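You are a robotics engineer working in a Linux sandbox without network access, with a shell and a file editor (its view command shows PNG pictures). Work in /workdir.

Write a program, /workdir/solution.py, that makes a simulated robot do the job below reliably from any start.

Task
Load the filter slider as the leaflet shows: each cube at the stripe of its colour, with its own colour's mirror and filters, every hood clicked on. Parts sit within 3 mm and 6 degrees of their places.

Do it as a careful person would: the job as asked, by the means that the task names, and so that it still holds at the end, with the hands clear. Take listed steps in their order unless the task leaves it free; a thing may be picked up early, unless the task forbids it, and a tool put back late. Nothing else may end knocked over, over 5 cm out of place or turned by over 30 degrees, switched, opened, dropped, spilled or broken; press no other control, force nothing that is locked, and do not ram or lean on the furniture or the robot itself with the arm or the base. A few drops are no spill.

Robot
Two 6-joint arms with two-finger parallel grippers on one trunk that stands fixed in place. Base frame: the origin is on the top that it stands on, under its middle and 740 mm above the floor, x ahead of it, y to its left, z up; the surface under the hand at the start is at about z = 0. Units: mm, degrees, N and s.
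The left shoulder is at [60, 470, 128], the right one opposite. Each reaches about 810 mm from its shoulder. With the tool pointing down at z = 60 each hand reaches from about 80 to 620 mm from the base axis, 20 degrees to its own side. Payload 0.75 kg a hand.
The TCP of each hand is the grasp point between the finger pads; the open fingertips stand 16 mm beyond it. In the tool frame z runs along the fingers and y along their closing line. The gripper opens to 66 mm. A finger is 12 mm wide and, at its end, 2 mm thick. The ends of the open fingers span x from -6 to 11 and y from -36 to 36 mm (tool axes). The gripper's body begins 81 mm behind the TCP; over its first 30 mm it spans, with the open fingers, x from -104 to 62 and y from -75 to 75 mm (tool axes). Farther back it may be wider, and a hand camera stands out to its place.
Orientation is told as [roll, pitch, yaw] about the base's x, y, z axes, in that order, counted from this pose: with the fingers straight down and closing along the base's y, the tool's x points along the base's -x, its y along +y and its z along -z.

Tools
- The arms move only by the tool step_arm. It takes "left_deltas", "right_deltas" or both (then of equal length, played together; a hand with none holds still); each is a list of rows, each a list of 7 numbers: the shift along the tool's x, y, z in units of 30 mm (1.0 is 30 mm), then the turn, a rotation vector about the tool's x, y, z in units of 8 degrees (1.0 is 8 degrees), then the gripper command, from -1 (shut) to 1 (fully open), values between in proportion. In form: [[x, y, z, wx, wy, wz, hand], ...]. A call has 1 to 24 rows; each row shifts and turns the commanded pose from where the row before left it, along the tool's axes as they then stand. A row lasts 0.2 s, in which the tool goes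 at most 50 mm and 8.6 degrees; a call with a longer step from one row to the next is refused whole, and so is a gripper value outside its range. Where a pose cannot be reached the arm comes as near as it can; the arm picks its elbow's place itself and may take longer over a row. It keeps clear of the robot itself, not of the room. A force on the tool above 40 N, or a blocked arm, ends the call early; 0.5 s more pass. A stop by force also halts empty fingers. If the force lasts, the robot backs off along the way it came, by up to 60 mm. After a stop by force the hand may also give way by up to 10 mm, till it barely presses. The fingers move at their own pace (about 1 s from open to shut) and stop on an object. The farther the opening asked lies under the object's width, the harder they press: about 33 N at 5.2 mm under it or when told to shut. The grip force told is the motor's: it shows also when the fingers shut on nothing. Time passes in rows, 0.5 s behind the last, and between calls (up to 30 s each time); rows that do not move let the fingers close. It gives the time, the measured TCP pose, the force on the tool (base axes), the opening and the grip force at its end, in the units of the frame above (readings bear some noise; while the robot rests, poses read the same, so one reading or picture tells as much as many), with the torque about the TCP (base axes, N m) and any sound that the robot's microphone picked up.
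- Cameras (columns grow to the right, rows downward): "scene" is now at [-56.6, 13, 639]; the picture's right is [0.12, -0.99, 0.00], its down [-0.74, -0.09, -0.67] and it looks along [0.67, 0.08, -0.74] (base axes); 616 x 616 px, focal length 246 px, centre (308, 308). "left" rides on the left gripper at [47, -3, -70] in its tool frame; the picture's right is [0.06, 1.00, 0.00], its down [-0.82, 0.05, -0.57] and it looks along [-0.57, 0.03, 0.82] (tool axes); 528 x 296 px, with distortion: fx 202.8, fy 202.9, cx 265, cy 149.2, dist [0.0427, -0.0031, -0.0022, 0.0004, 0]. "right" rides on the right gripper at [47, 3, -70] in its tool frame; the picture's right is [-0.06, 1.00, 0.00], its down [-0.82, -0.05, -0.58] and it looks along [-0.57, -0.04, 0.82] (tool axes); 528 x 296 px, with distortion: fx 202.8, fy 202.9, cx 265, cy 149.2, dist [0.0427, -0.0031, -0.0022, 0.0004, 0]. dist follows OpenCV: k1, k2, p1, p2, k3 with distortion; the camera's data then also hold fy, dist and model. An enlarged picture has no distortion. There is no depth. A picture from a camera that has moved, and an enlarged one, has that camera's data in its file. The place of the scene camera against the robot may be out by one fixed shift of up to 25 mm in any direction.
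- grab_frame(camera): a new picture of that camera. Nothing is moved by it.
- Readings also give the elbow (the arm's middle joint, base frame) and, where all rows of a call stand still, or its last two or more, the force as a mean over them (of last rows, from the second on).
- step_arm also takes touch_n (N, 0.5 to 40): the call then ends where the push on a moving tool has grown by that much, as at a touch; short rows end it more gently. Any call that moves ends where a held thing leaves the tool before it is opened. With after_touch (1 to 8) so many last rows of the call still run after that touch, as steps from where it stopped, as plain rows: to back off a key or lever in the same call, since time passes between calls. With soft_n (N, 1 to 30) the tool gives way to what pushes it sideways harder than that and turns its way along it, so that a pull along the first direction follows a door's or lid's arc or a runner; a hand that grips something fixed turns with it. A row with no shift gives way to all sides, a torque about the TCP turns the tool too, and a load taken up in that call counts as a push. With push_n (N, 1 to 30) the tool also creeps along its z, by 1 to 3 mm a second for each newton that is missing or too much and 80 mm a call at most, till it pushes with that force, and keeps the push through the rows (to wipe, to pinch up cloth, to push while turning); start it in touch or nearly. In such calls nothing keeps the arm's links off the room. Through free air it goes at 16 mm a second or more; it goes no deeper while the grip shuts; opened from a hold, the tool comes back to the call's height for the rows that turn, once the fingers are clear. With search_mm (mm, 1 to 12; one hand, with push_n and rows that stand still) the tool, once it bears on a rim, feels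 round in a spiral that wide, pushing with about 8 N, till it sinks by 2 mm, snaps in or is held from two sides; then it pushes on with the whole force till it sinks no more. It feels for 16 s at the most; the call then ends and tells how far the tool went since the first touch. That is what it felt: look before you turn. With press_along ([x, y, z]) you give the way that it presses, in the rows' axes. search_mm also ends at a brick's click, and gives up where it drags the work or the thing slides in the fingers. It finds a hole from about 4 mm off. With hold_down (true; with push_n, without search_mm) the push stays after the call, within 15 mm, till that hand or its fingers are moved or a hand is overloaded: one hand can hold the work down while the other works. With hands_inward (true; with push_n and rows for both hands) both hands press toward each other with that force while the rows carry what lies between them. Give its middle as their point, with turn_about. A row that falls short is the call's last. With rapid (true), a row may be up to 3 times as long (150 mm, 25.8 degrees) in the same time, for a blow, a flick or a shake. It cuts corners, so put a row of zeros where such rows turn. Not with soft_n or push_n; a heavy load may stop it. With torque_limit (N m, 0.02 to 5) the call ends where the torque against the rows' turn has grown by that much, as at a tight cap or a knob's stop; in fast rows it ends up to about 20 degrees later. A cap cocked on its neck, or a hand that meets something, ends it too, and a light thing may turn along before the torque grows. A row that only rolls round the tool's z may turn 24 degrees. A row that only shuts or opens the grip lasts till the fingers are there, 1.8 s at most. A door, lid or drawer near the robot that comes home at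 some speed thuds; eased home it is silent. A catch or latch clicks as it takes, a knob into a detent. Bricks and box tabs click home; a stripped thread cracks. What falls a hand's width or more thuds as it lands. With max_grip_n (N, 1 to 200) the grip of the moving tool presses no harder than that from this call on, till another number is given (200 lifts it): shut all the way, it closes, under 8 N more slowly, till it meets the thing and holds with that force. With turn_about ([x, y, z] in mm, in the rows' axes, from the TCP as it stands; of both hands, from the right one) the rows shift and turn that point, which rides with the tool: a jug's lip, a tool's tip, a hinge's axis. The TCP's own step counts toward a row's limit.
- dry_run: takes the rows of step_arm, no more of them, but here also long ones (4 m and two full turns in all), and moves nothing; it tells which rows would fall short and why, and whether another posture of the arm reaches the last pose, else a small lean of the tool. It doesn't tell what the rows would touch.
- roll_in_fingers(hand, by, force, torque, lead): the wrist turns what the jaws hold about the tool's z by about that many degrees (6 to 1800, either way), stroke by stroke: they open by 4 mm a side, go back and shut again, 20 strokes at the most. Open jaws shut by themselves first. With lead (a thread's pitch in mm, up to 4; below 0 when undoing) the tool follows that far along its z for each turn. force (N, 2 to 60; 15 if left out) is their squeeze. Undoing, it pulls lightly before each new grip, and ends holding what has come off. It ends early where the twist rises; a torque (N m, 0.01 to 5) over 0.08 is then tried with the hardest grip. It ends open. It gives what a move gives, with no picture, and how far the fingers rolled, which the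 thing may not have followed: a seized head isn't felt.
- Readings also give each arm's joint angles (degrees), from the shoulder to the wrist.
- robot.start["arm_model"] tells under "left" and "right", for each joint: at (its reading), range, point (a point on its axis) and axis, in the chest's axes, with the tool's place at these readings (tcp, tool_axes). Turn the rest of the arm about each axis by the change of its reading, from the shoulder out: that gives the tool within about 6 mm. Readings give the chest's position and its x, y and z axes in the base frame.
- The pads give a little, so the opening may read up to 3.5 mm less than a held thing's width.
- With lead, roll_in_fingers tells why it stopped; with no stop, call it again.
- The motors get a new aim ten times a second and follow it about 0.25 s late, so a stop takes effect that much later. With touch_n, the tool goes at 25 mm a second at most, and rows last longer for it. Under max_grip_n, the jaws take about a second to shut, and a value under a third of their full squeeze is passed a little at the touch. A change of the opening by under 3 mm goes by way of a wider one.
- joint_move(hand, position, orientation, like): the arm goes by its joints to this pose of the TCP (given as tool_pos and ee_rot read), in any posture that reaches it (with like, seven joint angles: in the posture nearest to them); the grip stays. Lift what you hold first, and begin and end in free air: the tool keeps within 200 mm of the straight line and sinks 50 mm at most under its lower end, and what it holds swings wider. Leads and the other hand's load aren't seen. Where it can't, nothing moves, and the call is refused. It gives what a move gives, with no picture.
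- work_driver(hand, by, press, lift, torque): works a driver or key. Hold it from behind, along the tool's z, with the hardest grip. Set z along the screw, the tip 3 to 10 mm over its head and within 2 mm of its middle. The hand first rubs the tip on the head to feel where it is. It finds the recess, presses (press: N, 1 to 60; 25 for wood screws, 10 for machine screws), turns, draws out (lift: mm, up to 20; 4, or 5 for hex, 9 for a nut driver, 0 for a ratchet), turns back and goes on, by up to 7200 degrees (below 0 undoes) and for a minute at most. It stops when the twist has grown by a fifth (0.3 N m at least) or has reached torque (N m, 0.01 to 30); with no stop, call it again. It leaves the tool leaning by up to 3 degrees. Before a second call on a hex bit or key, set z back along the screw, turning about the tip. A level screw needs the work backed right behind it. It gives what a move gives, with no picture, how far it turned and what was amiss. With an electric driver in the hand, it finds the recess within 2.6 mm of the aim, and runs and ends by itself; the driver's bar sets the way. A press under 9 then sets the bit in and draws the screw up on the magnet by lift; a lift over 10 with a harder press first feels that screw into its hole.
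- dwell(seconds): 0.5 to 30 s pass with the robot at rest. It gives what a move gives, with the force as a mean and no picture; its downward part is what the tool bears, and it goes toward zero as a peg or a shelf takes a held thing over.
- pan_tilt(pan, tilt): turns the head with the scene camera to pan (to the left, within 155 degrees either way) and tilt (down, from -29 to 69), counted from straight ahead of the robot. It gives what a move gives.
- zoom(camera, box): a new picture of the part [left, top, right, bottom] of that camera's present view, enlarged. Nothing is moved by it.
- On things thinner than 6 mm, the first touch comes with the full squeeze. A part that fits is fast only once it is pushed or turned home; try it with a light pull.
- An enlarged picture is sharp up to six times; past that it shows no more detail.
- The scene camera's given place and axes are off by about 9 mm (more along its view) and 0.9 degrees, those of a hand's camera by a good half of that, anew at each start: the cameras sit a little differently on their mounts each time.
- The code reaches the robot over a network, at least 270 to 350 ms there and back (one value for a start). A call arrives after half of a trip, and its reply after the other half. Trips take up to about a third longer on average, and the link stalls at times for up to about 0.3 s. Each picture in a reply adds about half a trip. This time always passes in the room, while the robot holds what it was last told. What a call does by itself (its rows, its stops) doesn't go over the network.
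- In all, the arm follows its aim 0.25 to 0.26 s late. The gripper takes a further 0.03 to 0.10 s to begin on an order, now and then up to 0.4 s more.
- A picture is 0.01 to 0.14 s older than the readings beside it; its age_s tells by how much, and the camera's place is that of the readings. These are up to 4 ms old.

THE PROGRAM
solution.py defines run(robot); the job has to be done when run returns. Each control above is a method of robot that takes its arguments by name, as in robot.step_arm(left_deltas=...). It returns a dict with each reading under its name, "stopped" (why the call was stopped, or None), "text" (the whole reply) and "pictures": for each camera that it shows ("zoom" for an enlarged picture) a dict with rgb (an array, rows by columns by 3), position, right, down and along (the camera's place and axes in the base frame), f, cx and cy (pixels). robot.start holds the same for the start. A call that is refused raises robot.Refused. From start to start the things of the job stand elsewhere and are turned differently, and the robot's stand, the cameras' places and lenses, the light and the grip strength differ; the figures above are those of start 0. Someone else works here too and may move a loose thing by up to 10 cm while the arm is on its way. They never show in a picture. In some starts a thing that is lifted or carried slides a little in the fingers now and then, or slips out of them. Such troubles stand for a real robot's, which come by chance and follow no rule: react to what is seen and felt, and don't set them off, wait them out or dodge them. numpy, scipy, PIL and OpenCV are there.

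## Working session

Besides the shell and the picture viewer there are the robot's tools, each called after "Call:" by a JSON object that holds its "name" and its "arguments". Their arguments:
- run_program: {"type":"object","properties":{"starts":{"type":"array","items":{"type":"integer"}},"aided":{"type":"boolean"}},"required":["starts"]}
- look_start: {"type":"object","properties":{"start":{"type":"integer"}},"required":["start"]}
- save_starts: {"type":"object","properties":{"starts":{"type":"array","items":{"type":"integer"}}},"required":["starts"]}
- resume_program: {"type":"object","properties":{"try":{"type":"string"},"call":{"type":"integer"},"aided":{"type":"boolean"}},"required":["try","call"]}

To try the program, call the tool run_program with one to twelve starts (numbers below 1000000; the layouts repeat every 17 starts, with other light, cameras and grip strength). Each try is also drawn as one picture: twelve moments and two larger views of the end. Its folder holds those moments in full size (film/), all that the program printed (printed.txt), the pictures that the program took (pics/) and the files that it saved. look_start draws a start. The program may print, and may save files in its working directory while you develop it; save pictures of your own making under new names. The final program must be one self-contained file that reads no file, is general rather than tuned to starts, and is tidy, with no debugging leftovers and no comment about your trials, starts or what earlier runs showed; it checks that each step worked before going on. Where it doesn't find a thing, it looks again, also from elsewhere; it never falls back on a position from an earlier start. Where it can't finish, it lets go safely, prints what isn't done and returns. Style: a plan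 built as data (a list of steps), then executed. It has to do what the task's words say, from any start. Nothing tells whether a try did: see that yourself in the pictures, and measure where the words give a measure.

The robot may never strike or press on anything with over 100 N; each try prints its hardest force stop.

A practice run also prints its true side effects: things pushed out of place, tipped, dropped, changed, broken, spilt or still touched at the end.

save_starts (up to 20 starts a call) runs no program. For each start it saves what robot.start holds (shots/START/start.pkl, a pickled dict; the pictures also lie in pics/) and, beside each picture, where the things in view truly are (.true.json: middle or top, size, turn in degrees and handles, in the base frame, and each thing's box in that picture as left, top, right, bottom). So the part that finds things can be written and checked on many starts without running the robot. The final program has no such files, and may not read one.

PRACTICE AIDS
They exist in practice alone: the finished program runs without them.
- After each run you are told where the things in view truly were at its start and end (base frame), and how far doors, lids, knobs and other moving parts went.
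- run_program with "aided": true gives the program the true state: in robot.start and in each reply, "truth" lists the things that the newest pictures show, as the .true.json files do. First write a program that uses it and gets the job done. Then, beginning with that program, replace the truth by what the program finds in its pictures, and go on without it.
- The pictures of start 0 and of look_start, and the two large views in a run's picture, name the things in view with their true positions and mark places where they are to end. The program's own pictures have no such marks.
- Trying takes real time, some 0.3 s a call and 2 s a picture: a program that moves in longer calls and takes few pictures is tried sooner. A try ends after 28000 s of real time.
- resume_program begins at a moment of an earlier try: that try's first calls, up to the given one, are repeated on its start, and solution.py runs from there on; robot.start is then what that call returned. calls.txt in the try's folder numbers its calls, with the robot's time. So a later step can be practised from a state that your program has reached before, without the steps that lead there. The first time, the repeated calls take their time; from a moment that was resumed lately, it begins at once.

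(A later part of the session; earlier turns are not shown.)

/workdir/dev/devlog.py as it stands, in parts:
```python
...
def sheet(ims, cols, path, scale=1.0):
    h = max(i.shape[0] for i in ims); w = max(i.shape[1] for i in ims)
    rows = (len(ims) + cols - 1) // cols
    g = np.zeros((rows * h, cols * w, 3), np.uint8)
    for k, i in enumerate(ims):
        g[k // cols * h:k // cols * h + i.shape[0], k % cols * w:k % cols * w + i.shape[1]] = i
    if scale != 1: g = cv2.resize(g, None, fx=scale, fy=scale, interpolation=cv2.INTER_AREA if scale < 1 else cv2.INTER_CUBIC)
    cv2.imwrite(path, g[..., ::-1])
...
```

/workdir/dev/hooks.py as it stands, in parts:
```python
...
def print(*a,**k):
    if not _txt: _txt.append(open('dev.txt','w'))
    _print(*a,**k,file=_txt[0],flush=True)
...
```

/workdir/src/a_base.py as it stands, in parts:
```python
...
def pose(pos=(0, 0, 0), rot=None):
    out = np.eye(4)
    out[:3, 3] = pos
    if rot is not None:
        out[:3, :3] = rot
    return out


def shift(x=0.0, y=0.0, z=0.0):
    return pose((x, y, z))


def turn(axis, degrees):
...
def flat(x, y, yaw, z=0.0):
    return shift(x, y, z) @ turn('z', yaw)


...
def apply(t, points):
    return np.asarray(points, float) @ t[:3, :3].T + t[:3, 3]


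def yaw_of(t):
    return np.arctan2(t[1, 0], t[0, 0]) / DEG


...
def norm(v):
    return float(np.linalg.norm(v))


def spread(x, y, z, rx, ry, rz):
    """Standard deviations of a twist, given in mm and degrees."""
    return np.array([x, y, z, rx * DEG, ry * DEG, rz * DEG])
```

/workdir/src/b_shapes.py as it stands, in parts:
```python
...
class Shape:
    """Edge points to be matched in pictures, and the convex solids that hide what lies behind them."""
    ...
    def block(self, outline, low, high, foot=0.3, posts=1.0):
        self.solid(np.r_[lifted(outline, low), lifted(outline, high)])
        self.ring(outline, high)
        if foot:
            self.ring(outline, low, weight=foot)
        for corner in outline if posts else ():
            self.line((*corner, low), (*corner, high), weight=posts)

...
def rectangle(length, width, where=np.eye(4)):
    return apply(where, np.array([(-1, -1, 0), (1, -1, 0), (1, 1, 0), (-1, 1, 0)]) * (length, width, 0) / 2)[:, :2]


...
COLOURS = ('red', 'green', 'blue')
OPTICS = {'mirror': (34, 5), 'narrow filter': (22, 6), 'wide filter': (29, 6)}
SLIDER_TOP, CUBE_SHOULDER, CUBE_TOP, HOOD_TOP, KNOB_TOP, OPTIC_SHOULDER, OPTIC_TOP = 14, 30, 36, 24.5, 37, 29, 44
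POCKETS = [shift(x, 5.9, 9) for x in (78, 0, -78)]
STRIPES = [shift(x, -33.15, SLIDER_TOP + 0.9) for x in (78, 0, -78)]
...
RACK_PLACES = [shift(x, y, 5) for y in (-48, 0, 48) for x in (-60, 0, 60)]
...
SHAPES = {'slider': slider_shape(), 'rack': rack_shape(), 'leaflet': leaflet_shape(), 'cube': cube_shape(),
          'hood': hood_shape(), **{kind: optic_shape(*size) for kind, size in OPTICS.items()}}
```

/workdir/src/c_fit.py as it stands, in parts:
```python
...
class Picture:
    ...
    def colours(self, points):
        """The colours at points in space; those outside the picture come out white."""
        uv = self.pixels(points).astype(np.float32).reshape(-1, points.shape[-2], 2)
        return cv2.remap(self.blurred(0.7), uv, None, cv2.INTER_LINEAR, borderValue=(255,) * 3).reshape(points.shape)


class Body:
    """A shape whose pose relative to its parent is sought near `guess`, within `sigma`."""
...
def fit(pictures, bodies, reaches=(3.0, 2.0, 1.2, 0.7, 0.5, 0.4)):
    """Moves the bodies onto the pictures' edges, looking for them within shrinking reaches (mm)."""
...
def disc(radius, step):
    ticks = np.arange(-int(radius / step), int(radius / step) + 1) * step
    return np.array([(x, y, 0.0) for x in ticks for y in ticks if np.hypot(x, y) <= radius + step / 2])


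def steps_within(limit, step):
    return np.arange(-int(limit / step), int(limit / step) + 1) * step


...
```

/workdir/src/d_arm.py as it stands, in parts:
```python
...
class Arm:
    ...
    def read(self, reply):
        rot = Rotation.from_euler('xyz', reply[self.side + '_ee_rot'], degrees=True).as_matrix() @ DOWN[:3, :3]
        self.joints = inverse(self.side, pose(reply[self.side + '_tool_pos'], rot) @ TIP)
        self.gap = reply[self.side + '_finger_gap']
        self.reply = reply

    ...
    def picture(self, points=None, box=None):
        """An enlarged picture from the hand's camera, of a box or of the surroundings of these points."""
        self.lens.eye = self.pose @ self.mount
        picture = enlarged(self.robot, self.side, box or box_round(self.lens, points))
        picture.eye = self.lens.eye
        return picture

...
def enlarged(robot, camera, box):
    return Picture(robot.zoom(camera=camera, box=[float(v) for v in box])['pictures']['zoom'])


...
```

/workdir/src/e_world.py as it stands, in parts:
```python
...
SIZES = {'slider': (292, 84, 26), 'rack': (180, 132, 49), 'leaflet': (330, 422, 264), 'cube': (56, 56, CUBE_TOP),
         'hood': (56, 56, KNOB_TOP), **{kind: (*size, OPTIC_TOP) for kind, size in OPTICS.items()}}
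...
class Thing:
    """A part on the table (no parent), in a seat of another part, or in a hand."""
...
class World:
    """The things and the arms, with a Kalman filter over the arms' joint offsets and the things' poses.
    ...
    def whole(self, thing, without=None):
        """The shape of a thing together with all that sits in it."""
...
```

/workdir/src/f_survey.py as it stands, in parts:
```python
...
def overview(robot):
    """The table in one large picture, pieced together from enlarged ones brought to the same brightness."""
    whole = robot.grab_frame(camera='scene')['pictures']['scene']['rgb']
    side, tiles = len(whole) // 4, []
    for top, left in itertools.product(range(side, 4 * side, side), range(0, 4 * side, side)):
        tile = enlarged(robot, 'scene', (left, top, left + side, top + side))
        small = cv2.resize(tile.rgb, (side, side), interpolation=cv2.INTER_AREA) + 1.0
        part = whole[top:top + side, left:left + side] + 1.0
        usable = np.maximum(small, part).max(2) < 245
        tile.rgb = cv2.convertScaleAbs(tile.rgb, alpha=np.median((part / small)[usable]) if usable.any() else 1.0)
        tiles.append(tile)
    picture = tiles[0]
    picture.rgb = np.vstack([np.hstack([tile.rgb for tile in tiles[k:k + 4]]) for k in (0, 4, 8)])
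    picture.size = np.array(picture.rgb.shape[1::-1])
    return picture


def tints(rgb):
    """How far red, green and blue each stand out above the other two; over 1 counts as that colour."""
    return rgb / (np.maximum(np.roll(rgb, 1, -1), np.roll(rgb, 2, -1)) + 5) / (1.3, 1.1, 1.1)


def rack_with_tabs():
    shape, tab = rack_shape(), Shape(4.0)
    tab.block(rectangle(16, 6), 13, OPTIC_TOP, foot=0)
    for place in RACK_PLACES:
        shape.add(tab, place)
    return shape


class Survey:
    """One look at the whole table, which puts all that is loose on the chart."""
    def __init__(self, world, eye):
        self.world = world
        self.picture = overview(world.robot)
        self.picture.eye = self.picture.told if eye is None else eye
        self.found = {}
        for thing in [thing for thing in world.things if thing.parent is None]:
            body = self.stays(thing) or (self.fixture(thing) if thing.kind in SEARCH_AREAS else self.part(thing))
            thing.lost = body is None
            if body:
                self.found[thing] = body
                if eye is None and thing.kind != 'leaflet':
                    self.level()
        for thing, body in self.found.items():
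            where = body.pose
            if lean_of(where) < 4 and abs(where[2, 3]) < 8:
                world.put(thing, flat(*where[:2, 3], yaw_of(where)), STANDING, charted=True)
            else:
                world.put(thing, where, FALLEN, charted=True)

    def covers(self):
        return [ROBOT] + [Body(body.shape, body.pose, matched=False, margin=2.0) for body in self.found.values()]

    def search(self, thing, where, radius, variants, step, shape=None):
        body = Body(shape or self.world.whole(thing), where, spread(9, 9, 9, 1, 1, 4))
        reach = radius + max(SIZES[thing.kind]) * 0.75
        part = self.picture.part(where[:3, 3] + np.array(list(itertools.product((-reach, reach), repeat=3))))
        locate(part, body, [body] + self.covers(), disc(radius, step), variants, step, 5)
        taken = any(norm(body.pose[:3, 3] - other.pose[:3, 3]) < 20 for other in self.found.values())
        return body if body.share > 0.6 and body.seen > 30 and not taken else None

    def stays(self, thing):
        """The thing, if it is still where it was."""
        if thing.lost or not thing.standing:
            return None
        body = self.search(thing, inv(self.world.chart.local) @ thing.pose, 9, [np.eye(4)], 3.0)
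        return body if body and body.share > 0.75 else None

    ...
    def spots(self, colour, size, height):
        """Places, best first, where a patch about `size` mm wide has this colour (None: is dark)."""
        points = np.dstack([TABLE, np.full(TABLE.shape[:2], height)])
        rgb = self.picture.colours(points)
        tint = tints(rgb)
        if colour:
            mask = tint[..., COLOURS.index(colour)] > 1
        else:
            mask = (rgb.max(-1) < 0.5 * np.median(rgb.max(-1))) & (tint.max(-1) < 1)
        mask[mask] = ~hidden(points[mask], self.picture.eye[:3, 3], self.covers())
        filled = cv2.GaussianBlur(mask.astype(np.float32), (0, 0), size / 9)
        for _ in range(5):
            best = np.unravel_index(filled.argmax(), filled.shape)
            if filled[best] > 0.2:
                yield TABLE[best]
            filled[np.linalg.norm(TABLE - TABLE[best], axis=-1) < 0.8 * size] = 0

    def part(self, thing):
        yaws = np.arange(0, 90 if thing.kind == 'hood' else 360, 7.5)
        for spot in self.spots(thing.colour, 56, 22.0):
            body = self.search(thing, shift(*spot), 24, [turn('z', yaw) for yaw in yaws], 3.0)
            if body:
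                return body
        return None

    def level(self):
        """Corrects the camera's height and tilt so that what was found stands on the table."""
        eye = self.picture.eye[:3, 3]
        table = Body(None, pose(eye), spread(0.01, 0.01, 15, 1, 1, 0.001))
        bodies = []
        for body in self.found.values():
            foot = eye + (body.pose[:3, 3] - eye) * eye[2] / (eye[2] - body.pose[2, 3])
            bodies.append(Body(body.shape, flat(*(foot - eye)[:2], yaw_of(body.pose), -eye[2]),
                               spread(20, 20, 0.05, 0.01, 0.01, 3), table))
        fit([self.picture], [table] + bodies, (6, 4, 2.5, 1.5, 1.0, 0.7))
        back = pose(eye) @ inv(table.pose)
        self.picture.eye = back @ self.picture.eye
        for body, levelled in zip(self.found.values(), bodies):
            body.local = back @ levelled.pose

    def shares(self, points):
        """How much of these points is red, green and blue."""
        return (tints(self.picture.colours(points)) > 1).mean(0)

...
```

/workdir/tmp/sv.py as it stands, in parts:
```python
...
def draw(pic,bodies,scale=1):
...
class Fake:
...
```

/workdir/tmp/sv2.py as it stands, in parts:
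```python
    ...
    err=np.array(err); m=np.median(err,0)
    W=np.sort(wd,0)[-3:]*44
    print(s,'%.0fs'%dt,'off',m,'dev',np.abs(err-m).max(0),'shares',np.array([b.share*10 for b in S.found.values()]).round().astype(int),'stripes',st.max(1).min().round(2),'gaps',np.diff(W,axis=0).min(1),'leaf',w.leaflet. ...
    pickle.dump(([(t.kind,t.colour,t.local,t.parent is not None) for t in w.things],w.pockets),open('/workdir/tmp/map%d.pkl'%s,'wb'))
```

View /workdir/tmp/a.png

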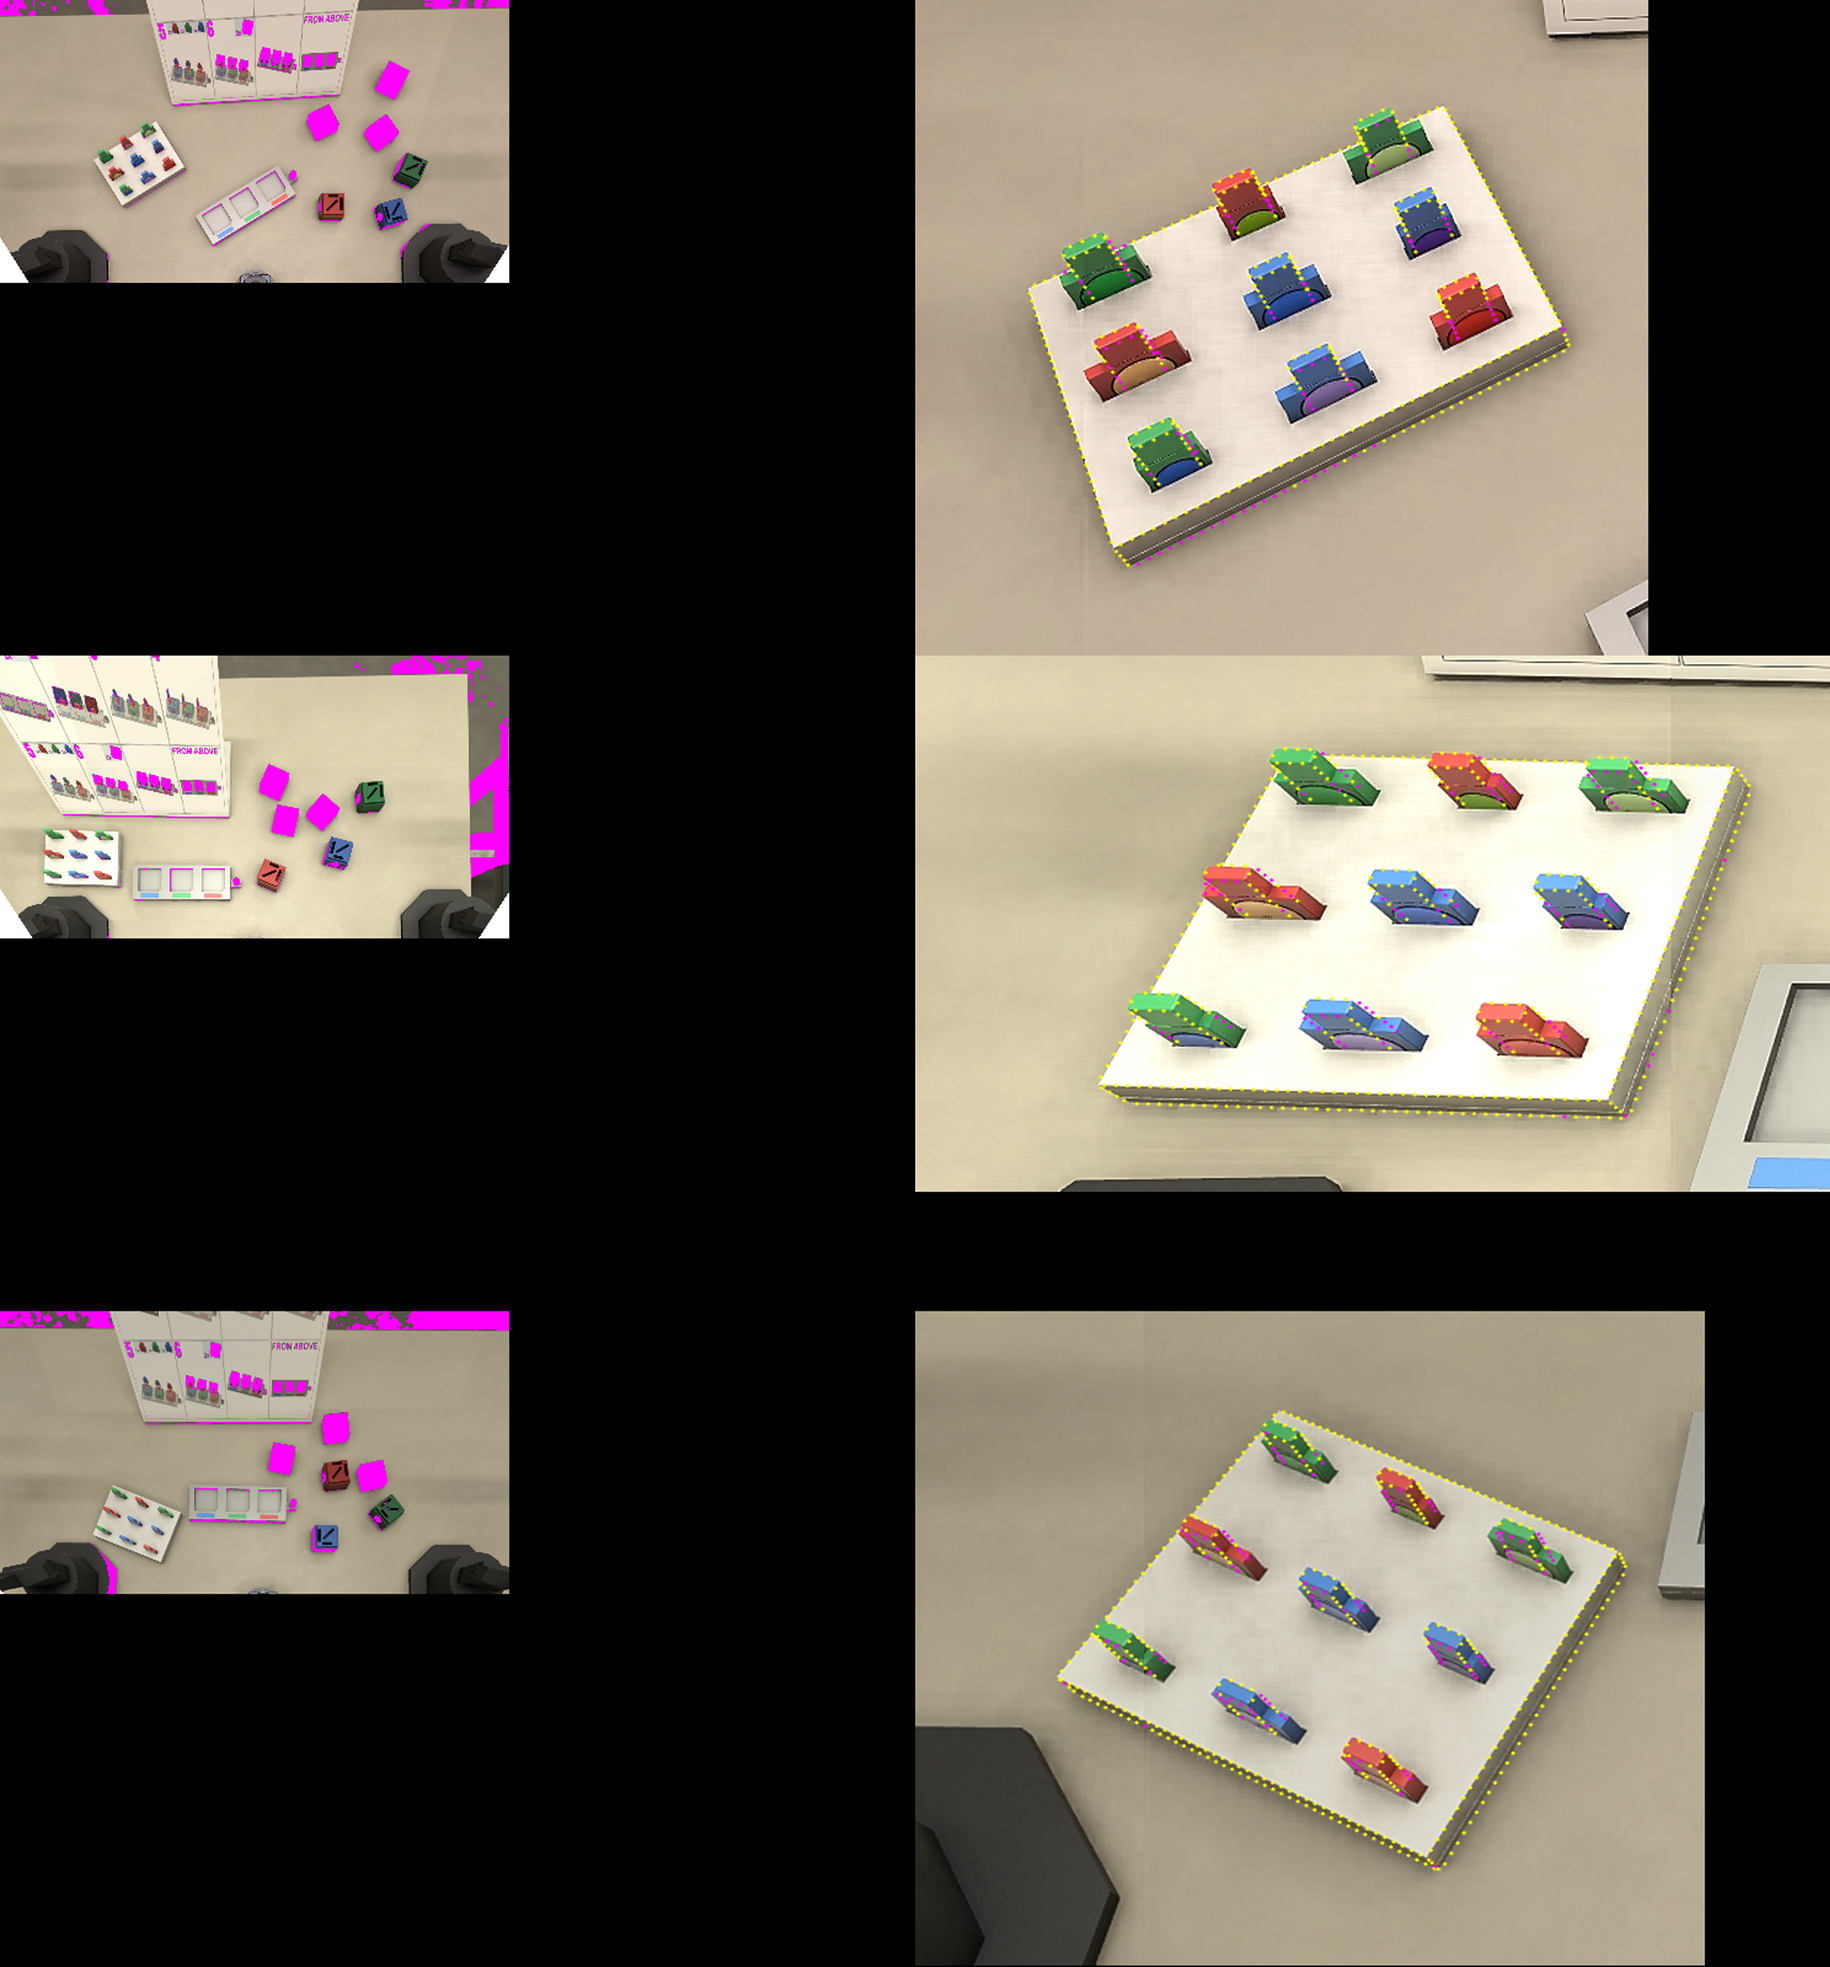

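```bash
cd /workdir && python - <<'E'
p='/workdir/src/f_survey.py'; s=open(p).read()
s=s.replace("tab.block(rectangle(16, 6), 13, OPTIC_TOP, foot=0)","tab.block(rectangle(16, 6), OPTIC_SHOULDER, OPTIC_TOP, foot=0)").replace("Shape(4.0)","Shape(2.0)")
s=s.replace('''        filled = cv2.GaussianBlur(mask.astype(np.float32), (0, 0), size / 9)
        for _ in range(5):
            best = np.unravel_index(filled.argmax(), filled.shape)
            if filled[best] > 0.2:
''','''        inner, outer = (cv2.GaussianBlur(mask.astype(np.float32), (0, 0), size / part) for part in (9, 4))
        filled = inner - outer
        for _ in range(6):
            best = np.unravel_index(filled.argmax(), filled.shape)
            if filled[best] > 0.12:
''')
a=s.index("    def part(self"); b=s.index("    def level(")
s=s[:a]+'''    def part(self, thing):
        yaws, best = np.arange(0, 90 if thing.kind == 'hood' else 360, 7.5), None
        for spot in self.spots(thing.colour, 56, 22.0):
            body = self.search(thing, shift(*spot), 24, [turn('z', yaw) for yaw in yaws], 3.0)
            if body and (best is None or body.share > best.share):
                best = body
            if best and best.share > 0.8:
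                break
        return best

'''+s[b:]
a=s.index("    def shares(self")
s=s[:a]+'''    def tint_along(self, a, b, where):
        """The mean tints along a line, given in the frame `where`."""
        return tints(self.picture.colours(apply(where, np.linspace(a, b, 20)))).mean(0)

    def read_colours(self):
        """Reads the stripes' colours, and which optic stands in which place of the rack."""
        world = self.world
        slider, rack = self.found[world.slider].pose, self.found[world.rack].pose
        stripes = [self.tint_along((-18, 0, 0), (18, 0, 0), slider @ stripe) for stripe in STRIPES]
        for k, colour in zip(*linear_sum_assignment(stripes, maximize=True)):
            world.pockets[COLOURS[colour]] = POCKETS[k]
        scores = []
        for place in RACK_PLACES:
            bodies = [Body(SHAPES[kind], rack @ place, spread(0.7, 0.7, 0.7, 0.5, 0.5, 0.5)) for kind in OPTICS]
            for body in bodies:
                fit([self.picture], [body, Body(SHAPES['rack'], rack, matched=False)], (1.5, 1.0, 0.7, 0.5))
            tint = self.tint_along((-6, 0, 40), (6, 0, 40), rack @ place)
            scores.append([body.share + 2 * (k == tint.argmax()) for body in bodies for k in range(3)])
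        optics = list(itertools.product(OPTICS, COLOURS))
        for place, optic in zip(*linear_sum_assignment(scores, maximize=True)):
            world.things.append(Thing(*optics[optic], RACK_PLACES[place], world.rack))
        return np.array(stripes), np.array(scores)
'''
open(p,'w').write(s)
p='/workdir/tmp/sv2.py'; s=open(p).read()
s=s.replace("    W=np.sort(wd,0)[-3:]*44\n","""    a,b=linear_sum_assignment(wd,maximize=True); tot=wd[a,b].sum(); W=[]
    for i,j in zip(a,b):
        x=wd.copy(); x[i,j]=-9; W.append(tot-x[linear_sum_assignment(x,maximize=True)].sum())
""").replace("'gaps',np.diff(W,axis=0).min(1)","'margin %.2f'%min(W)").replace("st.max(1).min().round(2)","(np.sort(st,1)[:,2]-np.sort(st,1)[:,1]).min().round(2)")
open(p,'w').write(s)
E
export OMP_NUM_THREADS=1; (python tmp/sv2.py 100 101 102 103 104 105 106 107 108 > tmp/o1 2>&1 &  python tmp/sv2.py 109 110 111 112 113 114 115 116 > tmp/o2 2>&1; wait); cat tmp/o1 tmp/o2
```

```text
100 20s off [-19.6  -0.3  -0.2] dev [4.4 2.  1. ] shares [10  9 10  9 10 10 10 10 10] stripes 0.63 margin 0.38 leaf [504.  34.] gmrngwbnbwrmrwbmgn
101 23s off [ -6.1 -22.3   0.1] dev [2.8 1.1 0.8] shares [10  8 10 10 10  9 10  9 10] stripes 0.61 margin 0.17 leaf [464.  65.] gmrngwbnbwrmrwbmgn
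102 24s off [-16.1  -6.   -0.8] dev [2.6 1.1 1.1] shares [10  9 10 10  9 10 10 10 10] stripes 0.68 margin 0.48 leaf [521. 175.] gmrngwbnbwrmrwbmgn
103 22s off [ 1.2 -9.   0.5] dev [3.8 1.  0.5] shares [10  9 10  9 10 10 10 10 10] stripes 0.55 margin 0.33 leaf [437. 149.] gmrngwbnbwrmrwbmgn
104 21s off [ 6.5 16.7 -0.1] dev [2.8 0.9 0.6] shares [10  8 10 10 10 10 10 10 10] stripes 0.66 margin 0.41 leaf [430. -38.] gmrngwbnbwrmrwbmgn
105 21s off [3.  3.  0.9] dev [10.5  3.6  0.6] shares [10 10 10 10  9 10 10 10 10] stripes 0.63 margin 0.38 leaf [493.  -4.] gmrngwbnbwrmrwbmgn
106 21s off [-8.2  6.9 -0.7] dev [2.2 1.8 0.7] shares [10  9 10  9 10  9 10 10 10] stripes 0.43 margin 0.42 leaf [457. 152.] gmrngwbnbwrmrwbmgn
107 19s off [ -7.2 -10.1  -0.9] dev [11.2  4.8  0.7] shares [10  8 10 10 10 10 10 10 10] stripes 0.7 margin 0.54 leaf [575.  51.] gmrngwbnbwrmrwbmgn
108 20s off [-24.5   1.7   1.5] dev [11.8  3.4  0.8] shares [10  8 10  9 10 10 10 10 10] stripes 0.5 margin 0.44 leaf [341. 274.] gmrngwbnbwrmrwbmgn
109 21s off [ -6.4 -10.   -0. ] dev [1.6 1.1 0.7] shares [10  9 10  9  9  9  9 10 10] stripes 0.61 margin 0.40 leaf [417. 189.] gmrngwbnbwrmrwbmgn
110 24s off [-18.2 -11.9  -0.6] dev [4.8 1.3 0.6] shares [10  8 10 10  9 10  9  9 10] stripes 0.59 margin 0.47 leaf [574. -54.] gmrngwbnbwrmrwbmgn
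Traceback (most recent call last):
  File "/workdir/tmp/sv2.py", line 4, in <module>
    r=Fake(s); w=World(r); t0=time.time(); S=Survey(w,None); st,wd=S.read_colours(); tr=r.g[0][2]['truth']; dt=time.time()-t0
                                                                   ~~~~~~~~~~~~~~^^
  File "<string>", line 1023, in read_colours
KeyError: <__main__.Thing object at 0x7f0bd1a52190>
```

```bash
cd /workdir && python - <<'E'
exec(open('/workdir/tmp/sv.py').read())
_l=locate; ims=[]
def locate(p,b,*a):
    _l(p,b,*a); print(p.size,b.pose[:3,3],yaw_of(b.pose),b.found,b.seen); ims.append(b)
r=Fake(111); w=World(r); S=Survey(w,None)
p=S.picture.part(np.array([(120,420,0),(120,-150,0),(480,420,50),(480,-150,50)])); dl.sheet([draw(p,ims[:2])],1,'/workdir/tmp/a.png')
E
```

```text
[2464 1848] [295.2  85.  -27.8] -0.235262563788612 638.6 684.4000000000001
[1763 1791] [215.8 307.    5.5] 84.64763202424278 205.90000000000003 498.8
[2464 1848] [495.9  74.4   0.7] 2.0171097618386002 240.0 240.0
[211 260] [407.  -29.   -2.2] -156.65692750897176 412.80000000000007 462.69999999999993
[364 273] [ 337.  -450.9   -2.3] 33.61010501355997 426.80000000000007 448.20000000000005
[305 277] [ 321.2 -271.5   -1.2] -14.734714350973322 408.30000000000007 448.20000000000005
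[233 283] [302.7 -62.8  -0.2] 8.10023673555251 260.5 265.5
[242 252] [ 464.3 -207.1   -2.6] 55.84143254102966 260.5 265.5
[274 245] [ 504.8 -348.5   -2.4] 66.30336839684202 260.5 265.5
```

View /workdir/tmp/a.png

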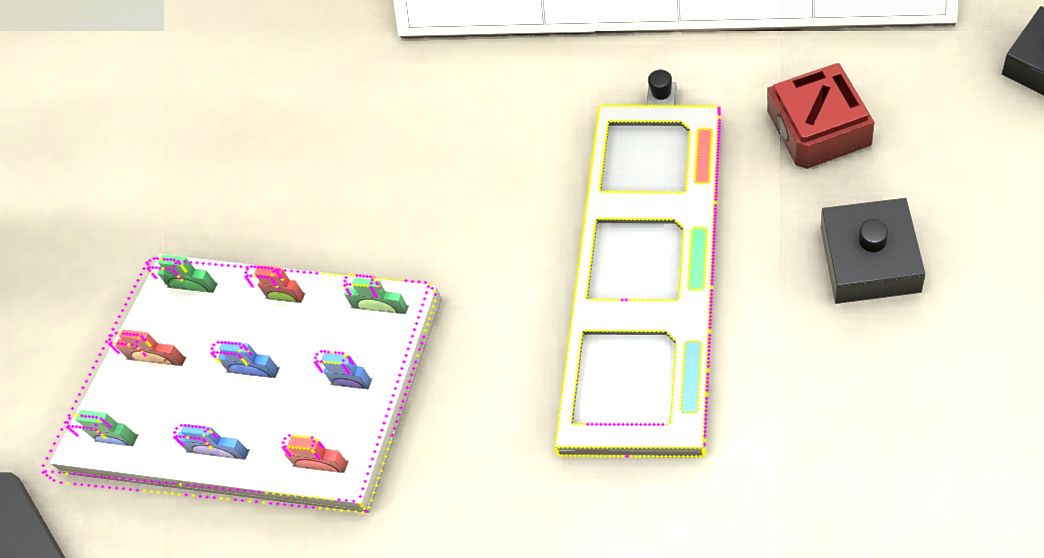

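```bash
cd /workdir && python - <<'E'
p='/workdir/src/f_survey.py'; s=open(p).read()
a=s.index("    side, tiles = len(whole)"); b=s.index("def tints")
s=s[:a]+'''    side, tiles, gains = len(whole) // 4, [], []
    for top, left in itertools.product(range(side, 4 * side, side), range(0, 4 * side, side)):
        tiles.append(enlarged(robot, 'scene', (left, top, left + side, top + side)))
        small = cv2.resize(tiles[-1].rgb, (side, side), interpolation=cv2.INTER_AREA) + 1.0
        part = whole[top:top + side, left:left + side] + 1.0
        usable = np.maximum(small, part).max(2) < 245
        gains.append(np.median((part / small)[usable]) if usable.any() else 1.0)
    even = [cv2.convertScaleAbs(tile.rgb, alpha=gain / max(gains)) for tile, gain in zip(tiles, gains)]
    picture = tiles[0]
    picture.rgb = np.vstack([np.hstack(even[k:k + 4]) for k in (0, 4, 8)])
    picture.size = np.array(picture.rgb.shape[1::-1])
    return picture


'''+s[b:]
a=s.index("    def search(self"); b=s.index("    def stays(")
s=s[:a]+'''    def search(self, thing, where, radius, variants, step, shape=None):
        """The best fit of a thing round a pose; a coarse search is followed by a fine one."""
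        body = Body(shape or self.world.whole(thing), where, spread(5, 5, 3 if self.levelled else 20, 1, 1, 4))
        reach = radius + max(SIZES[thing.kind]) * 0.75
        part = self.picture.part(where[:3, 3] + np.array(list(itertools.product((-reach, reach), repeat=3))))
        locate(part, body, [body] + self.covers(), disc(radius, step), variants, step, 5)
        if step > 3:
            where = flat(*body.pose[:2, 3], yaw_of(body.pose)) if self.levelled else body.pose
            return self.search(thing, where, 14, [turn('z', yaw) for yaw in steps_within(6, 2)], 2.5, shape)
        taken = any(norm(body.pose[:3, 3] - other.pose[:3, 3]) < 20 for other in self.found.values())
        return body if body.share > 0.6 and body.seen > 30 and not taken else None

'''+s[b:]
s=s.replace("        self.found = {}\n","        self.levelled = eye is not None\n        self.found = {}\n")
s=s.replace("        self.picture.eye = back @ self.picture.eye\n","        self.picture.eye, self.levelled = back @ self.picture.eye, True\n")
open(p,'w').write(s)
E
export OMP_NUM_THREADS=1; (python tmp/sv2.py 100 101 102 103 104 105 106 107 108 > tmp/o1 2>&1 &  python tmp/sv2.py 109 110 111 112 113 114 115 116 > tmp/o2 2>&1; wait); cat tmp/o1 tmp/o2 | cut -c1-175
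```

```text
100 30s off [-19.6  -0.3  -0.2] dev [4.4 2.  1. ] shares [10  9 10  9 10 10 10 10 10] stripes 0.63 margin 0.39 leaf [504.  34.] gmrngwbnbwrmrwbmgn
101 31s off [ -6.1 -22.3   0.1] dev [2.8 1.1 0.8] shares [10  8 10 10 10  9 10 10 10] stripes 0.61 margin 0.17 leaf [464.  65.] gmrngwbnbwrmrwbmgn
102 33s off [-16.1  -6.   -0.8] dev [2.6 1.1 1.1] shares [10  9 10 10  9 10 10 10 10] stripes 0.67 margin 0.48 leaf [521. 175.] gmrngwbnbwrmrwbmgn
103 34s off [ 1.1 -9.   0.5] dev [3.8 1.  0.5] shares [10  9 10  9 10 10 10 10 10] stripes 0.55 margin 0.32 leaf [437. 149.] gmrngwbnbwrmrwbmgn
104 32s off [ 6.6 16.7 -0.1] dev [2.8 0.9 0.6] shares [10  8 10 10 10 10 10 10 10] stripes 0.65 margin 0.45 leaf [430. -38.] gmrngwbnbwrmrwbmgn
105 32s off [3.1 3.  0.9] dev [10.5  3.6  0.6] shares [10 10 10 10  9 10 10 10 10] stripes 0.63 margin 0.39 leaf [493.  -4.] gmrngwbnbwrmrwbmgn
106 34s off [-8.2  6.9 -0.7] dev [2.2 1.8 0.7] shares [10  9 10  9 10  9 10 10 10] stripes 0.43 margin 0.41 leaf [457. 152.] gmrngwbnbwrmrwbmgn
107 28s off [ -7.2 -10.1  -0.9] dev [11.2  4.8  0.7] shares [10  8 10 10 10 10 10 10 10] stripes 0.71 margin 0.54 leaf [575.  51.] gmrngwbnbwrmrwbmgn
108 27s off [-24.5   1.7   1.5] dev [11.8  3.4  0.8] shares [10  8 10  9 10 10 10 10 10] stripes 0.51 margin 0.42 leaf [341. 274.] gmrngwbnbwrmrwbmgn
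109 30s off [ -6.4 -10.   -0. ] dev [1.6 1.1 0.7] shares [10  9 10  9  9  9  9 10 10] stripes 0.61 margin 0.40 leaf [417. 189.] gmrngwbnbwrmrwbmgn
110 29s off [-18.2 -11.9  -0.6] dev [4.8 1.3 0.6] shares [10  8 10 10  9 10  9  9 10] stripes 0.58 margin 0.47 leaf [574. -54.] gmrngwbnbwrmrwbmgn
111 30s off [ 1.9 -0.1  0.2] dev [5.1 1.  0.7] shares [10  8 10  9 10  9 10 10 10] stripes 0.46 margin 0.41 leaf [497.  71.] gmrngwbnbwrmrwbmgn
112 30s off [-17.8  12.1   0.9] dev [12.   2.3  0.4] shares [10  8 10  9 10  9 10  9  9] stripes 0.72 margin 0.40 leaf [448.   8.] gmrngwbnbwrmrwbmgn
113 29s off [-5.1 -3.4 -0.8] dev [5.4 2.5 0.7] shares [10  8 10 10 10  8 10 10 10] stripes 0.29 margin 0.22 leaf [377. 115.] gmrngwbnbwrmrwbmgn
114 30s off [ 4.6 -4.5  0.1] dev [2.6 0.6 0.8] shares [10  9 10  9 10 10 10 10 10] stripes 0.68 margin 0.37 leaf [585.  26.] gmrngwbnbwrmrwbmgn
115 32s off [ 0.2 -3.1  0.7] dev [4.  1.8 0.8] shares [10  9 10  9 10  9 10 10 10] stripes 0.44 margin 0.28 leaf [574.  67.] gmrngwbnbwrmrwbmgn
116 31s off [-1.7 -1.9 -0.1] dev [2.9 1.8 0.5] shares [10  9 10  9 10  9 10 10  9] stripes 0.55 margin 0.45 leaf [508.   1.] gmrngwbnbwrmrwbmgn
```

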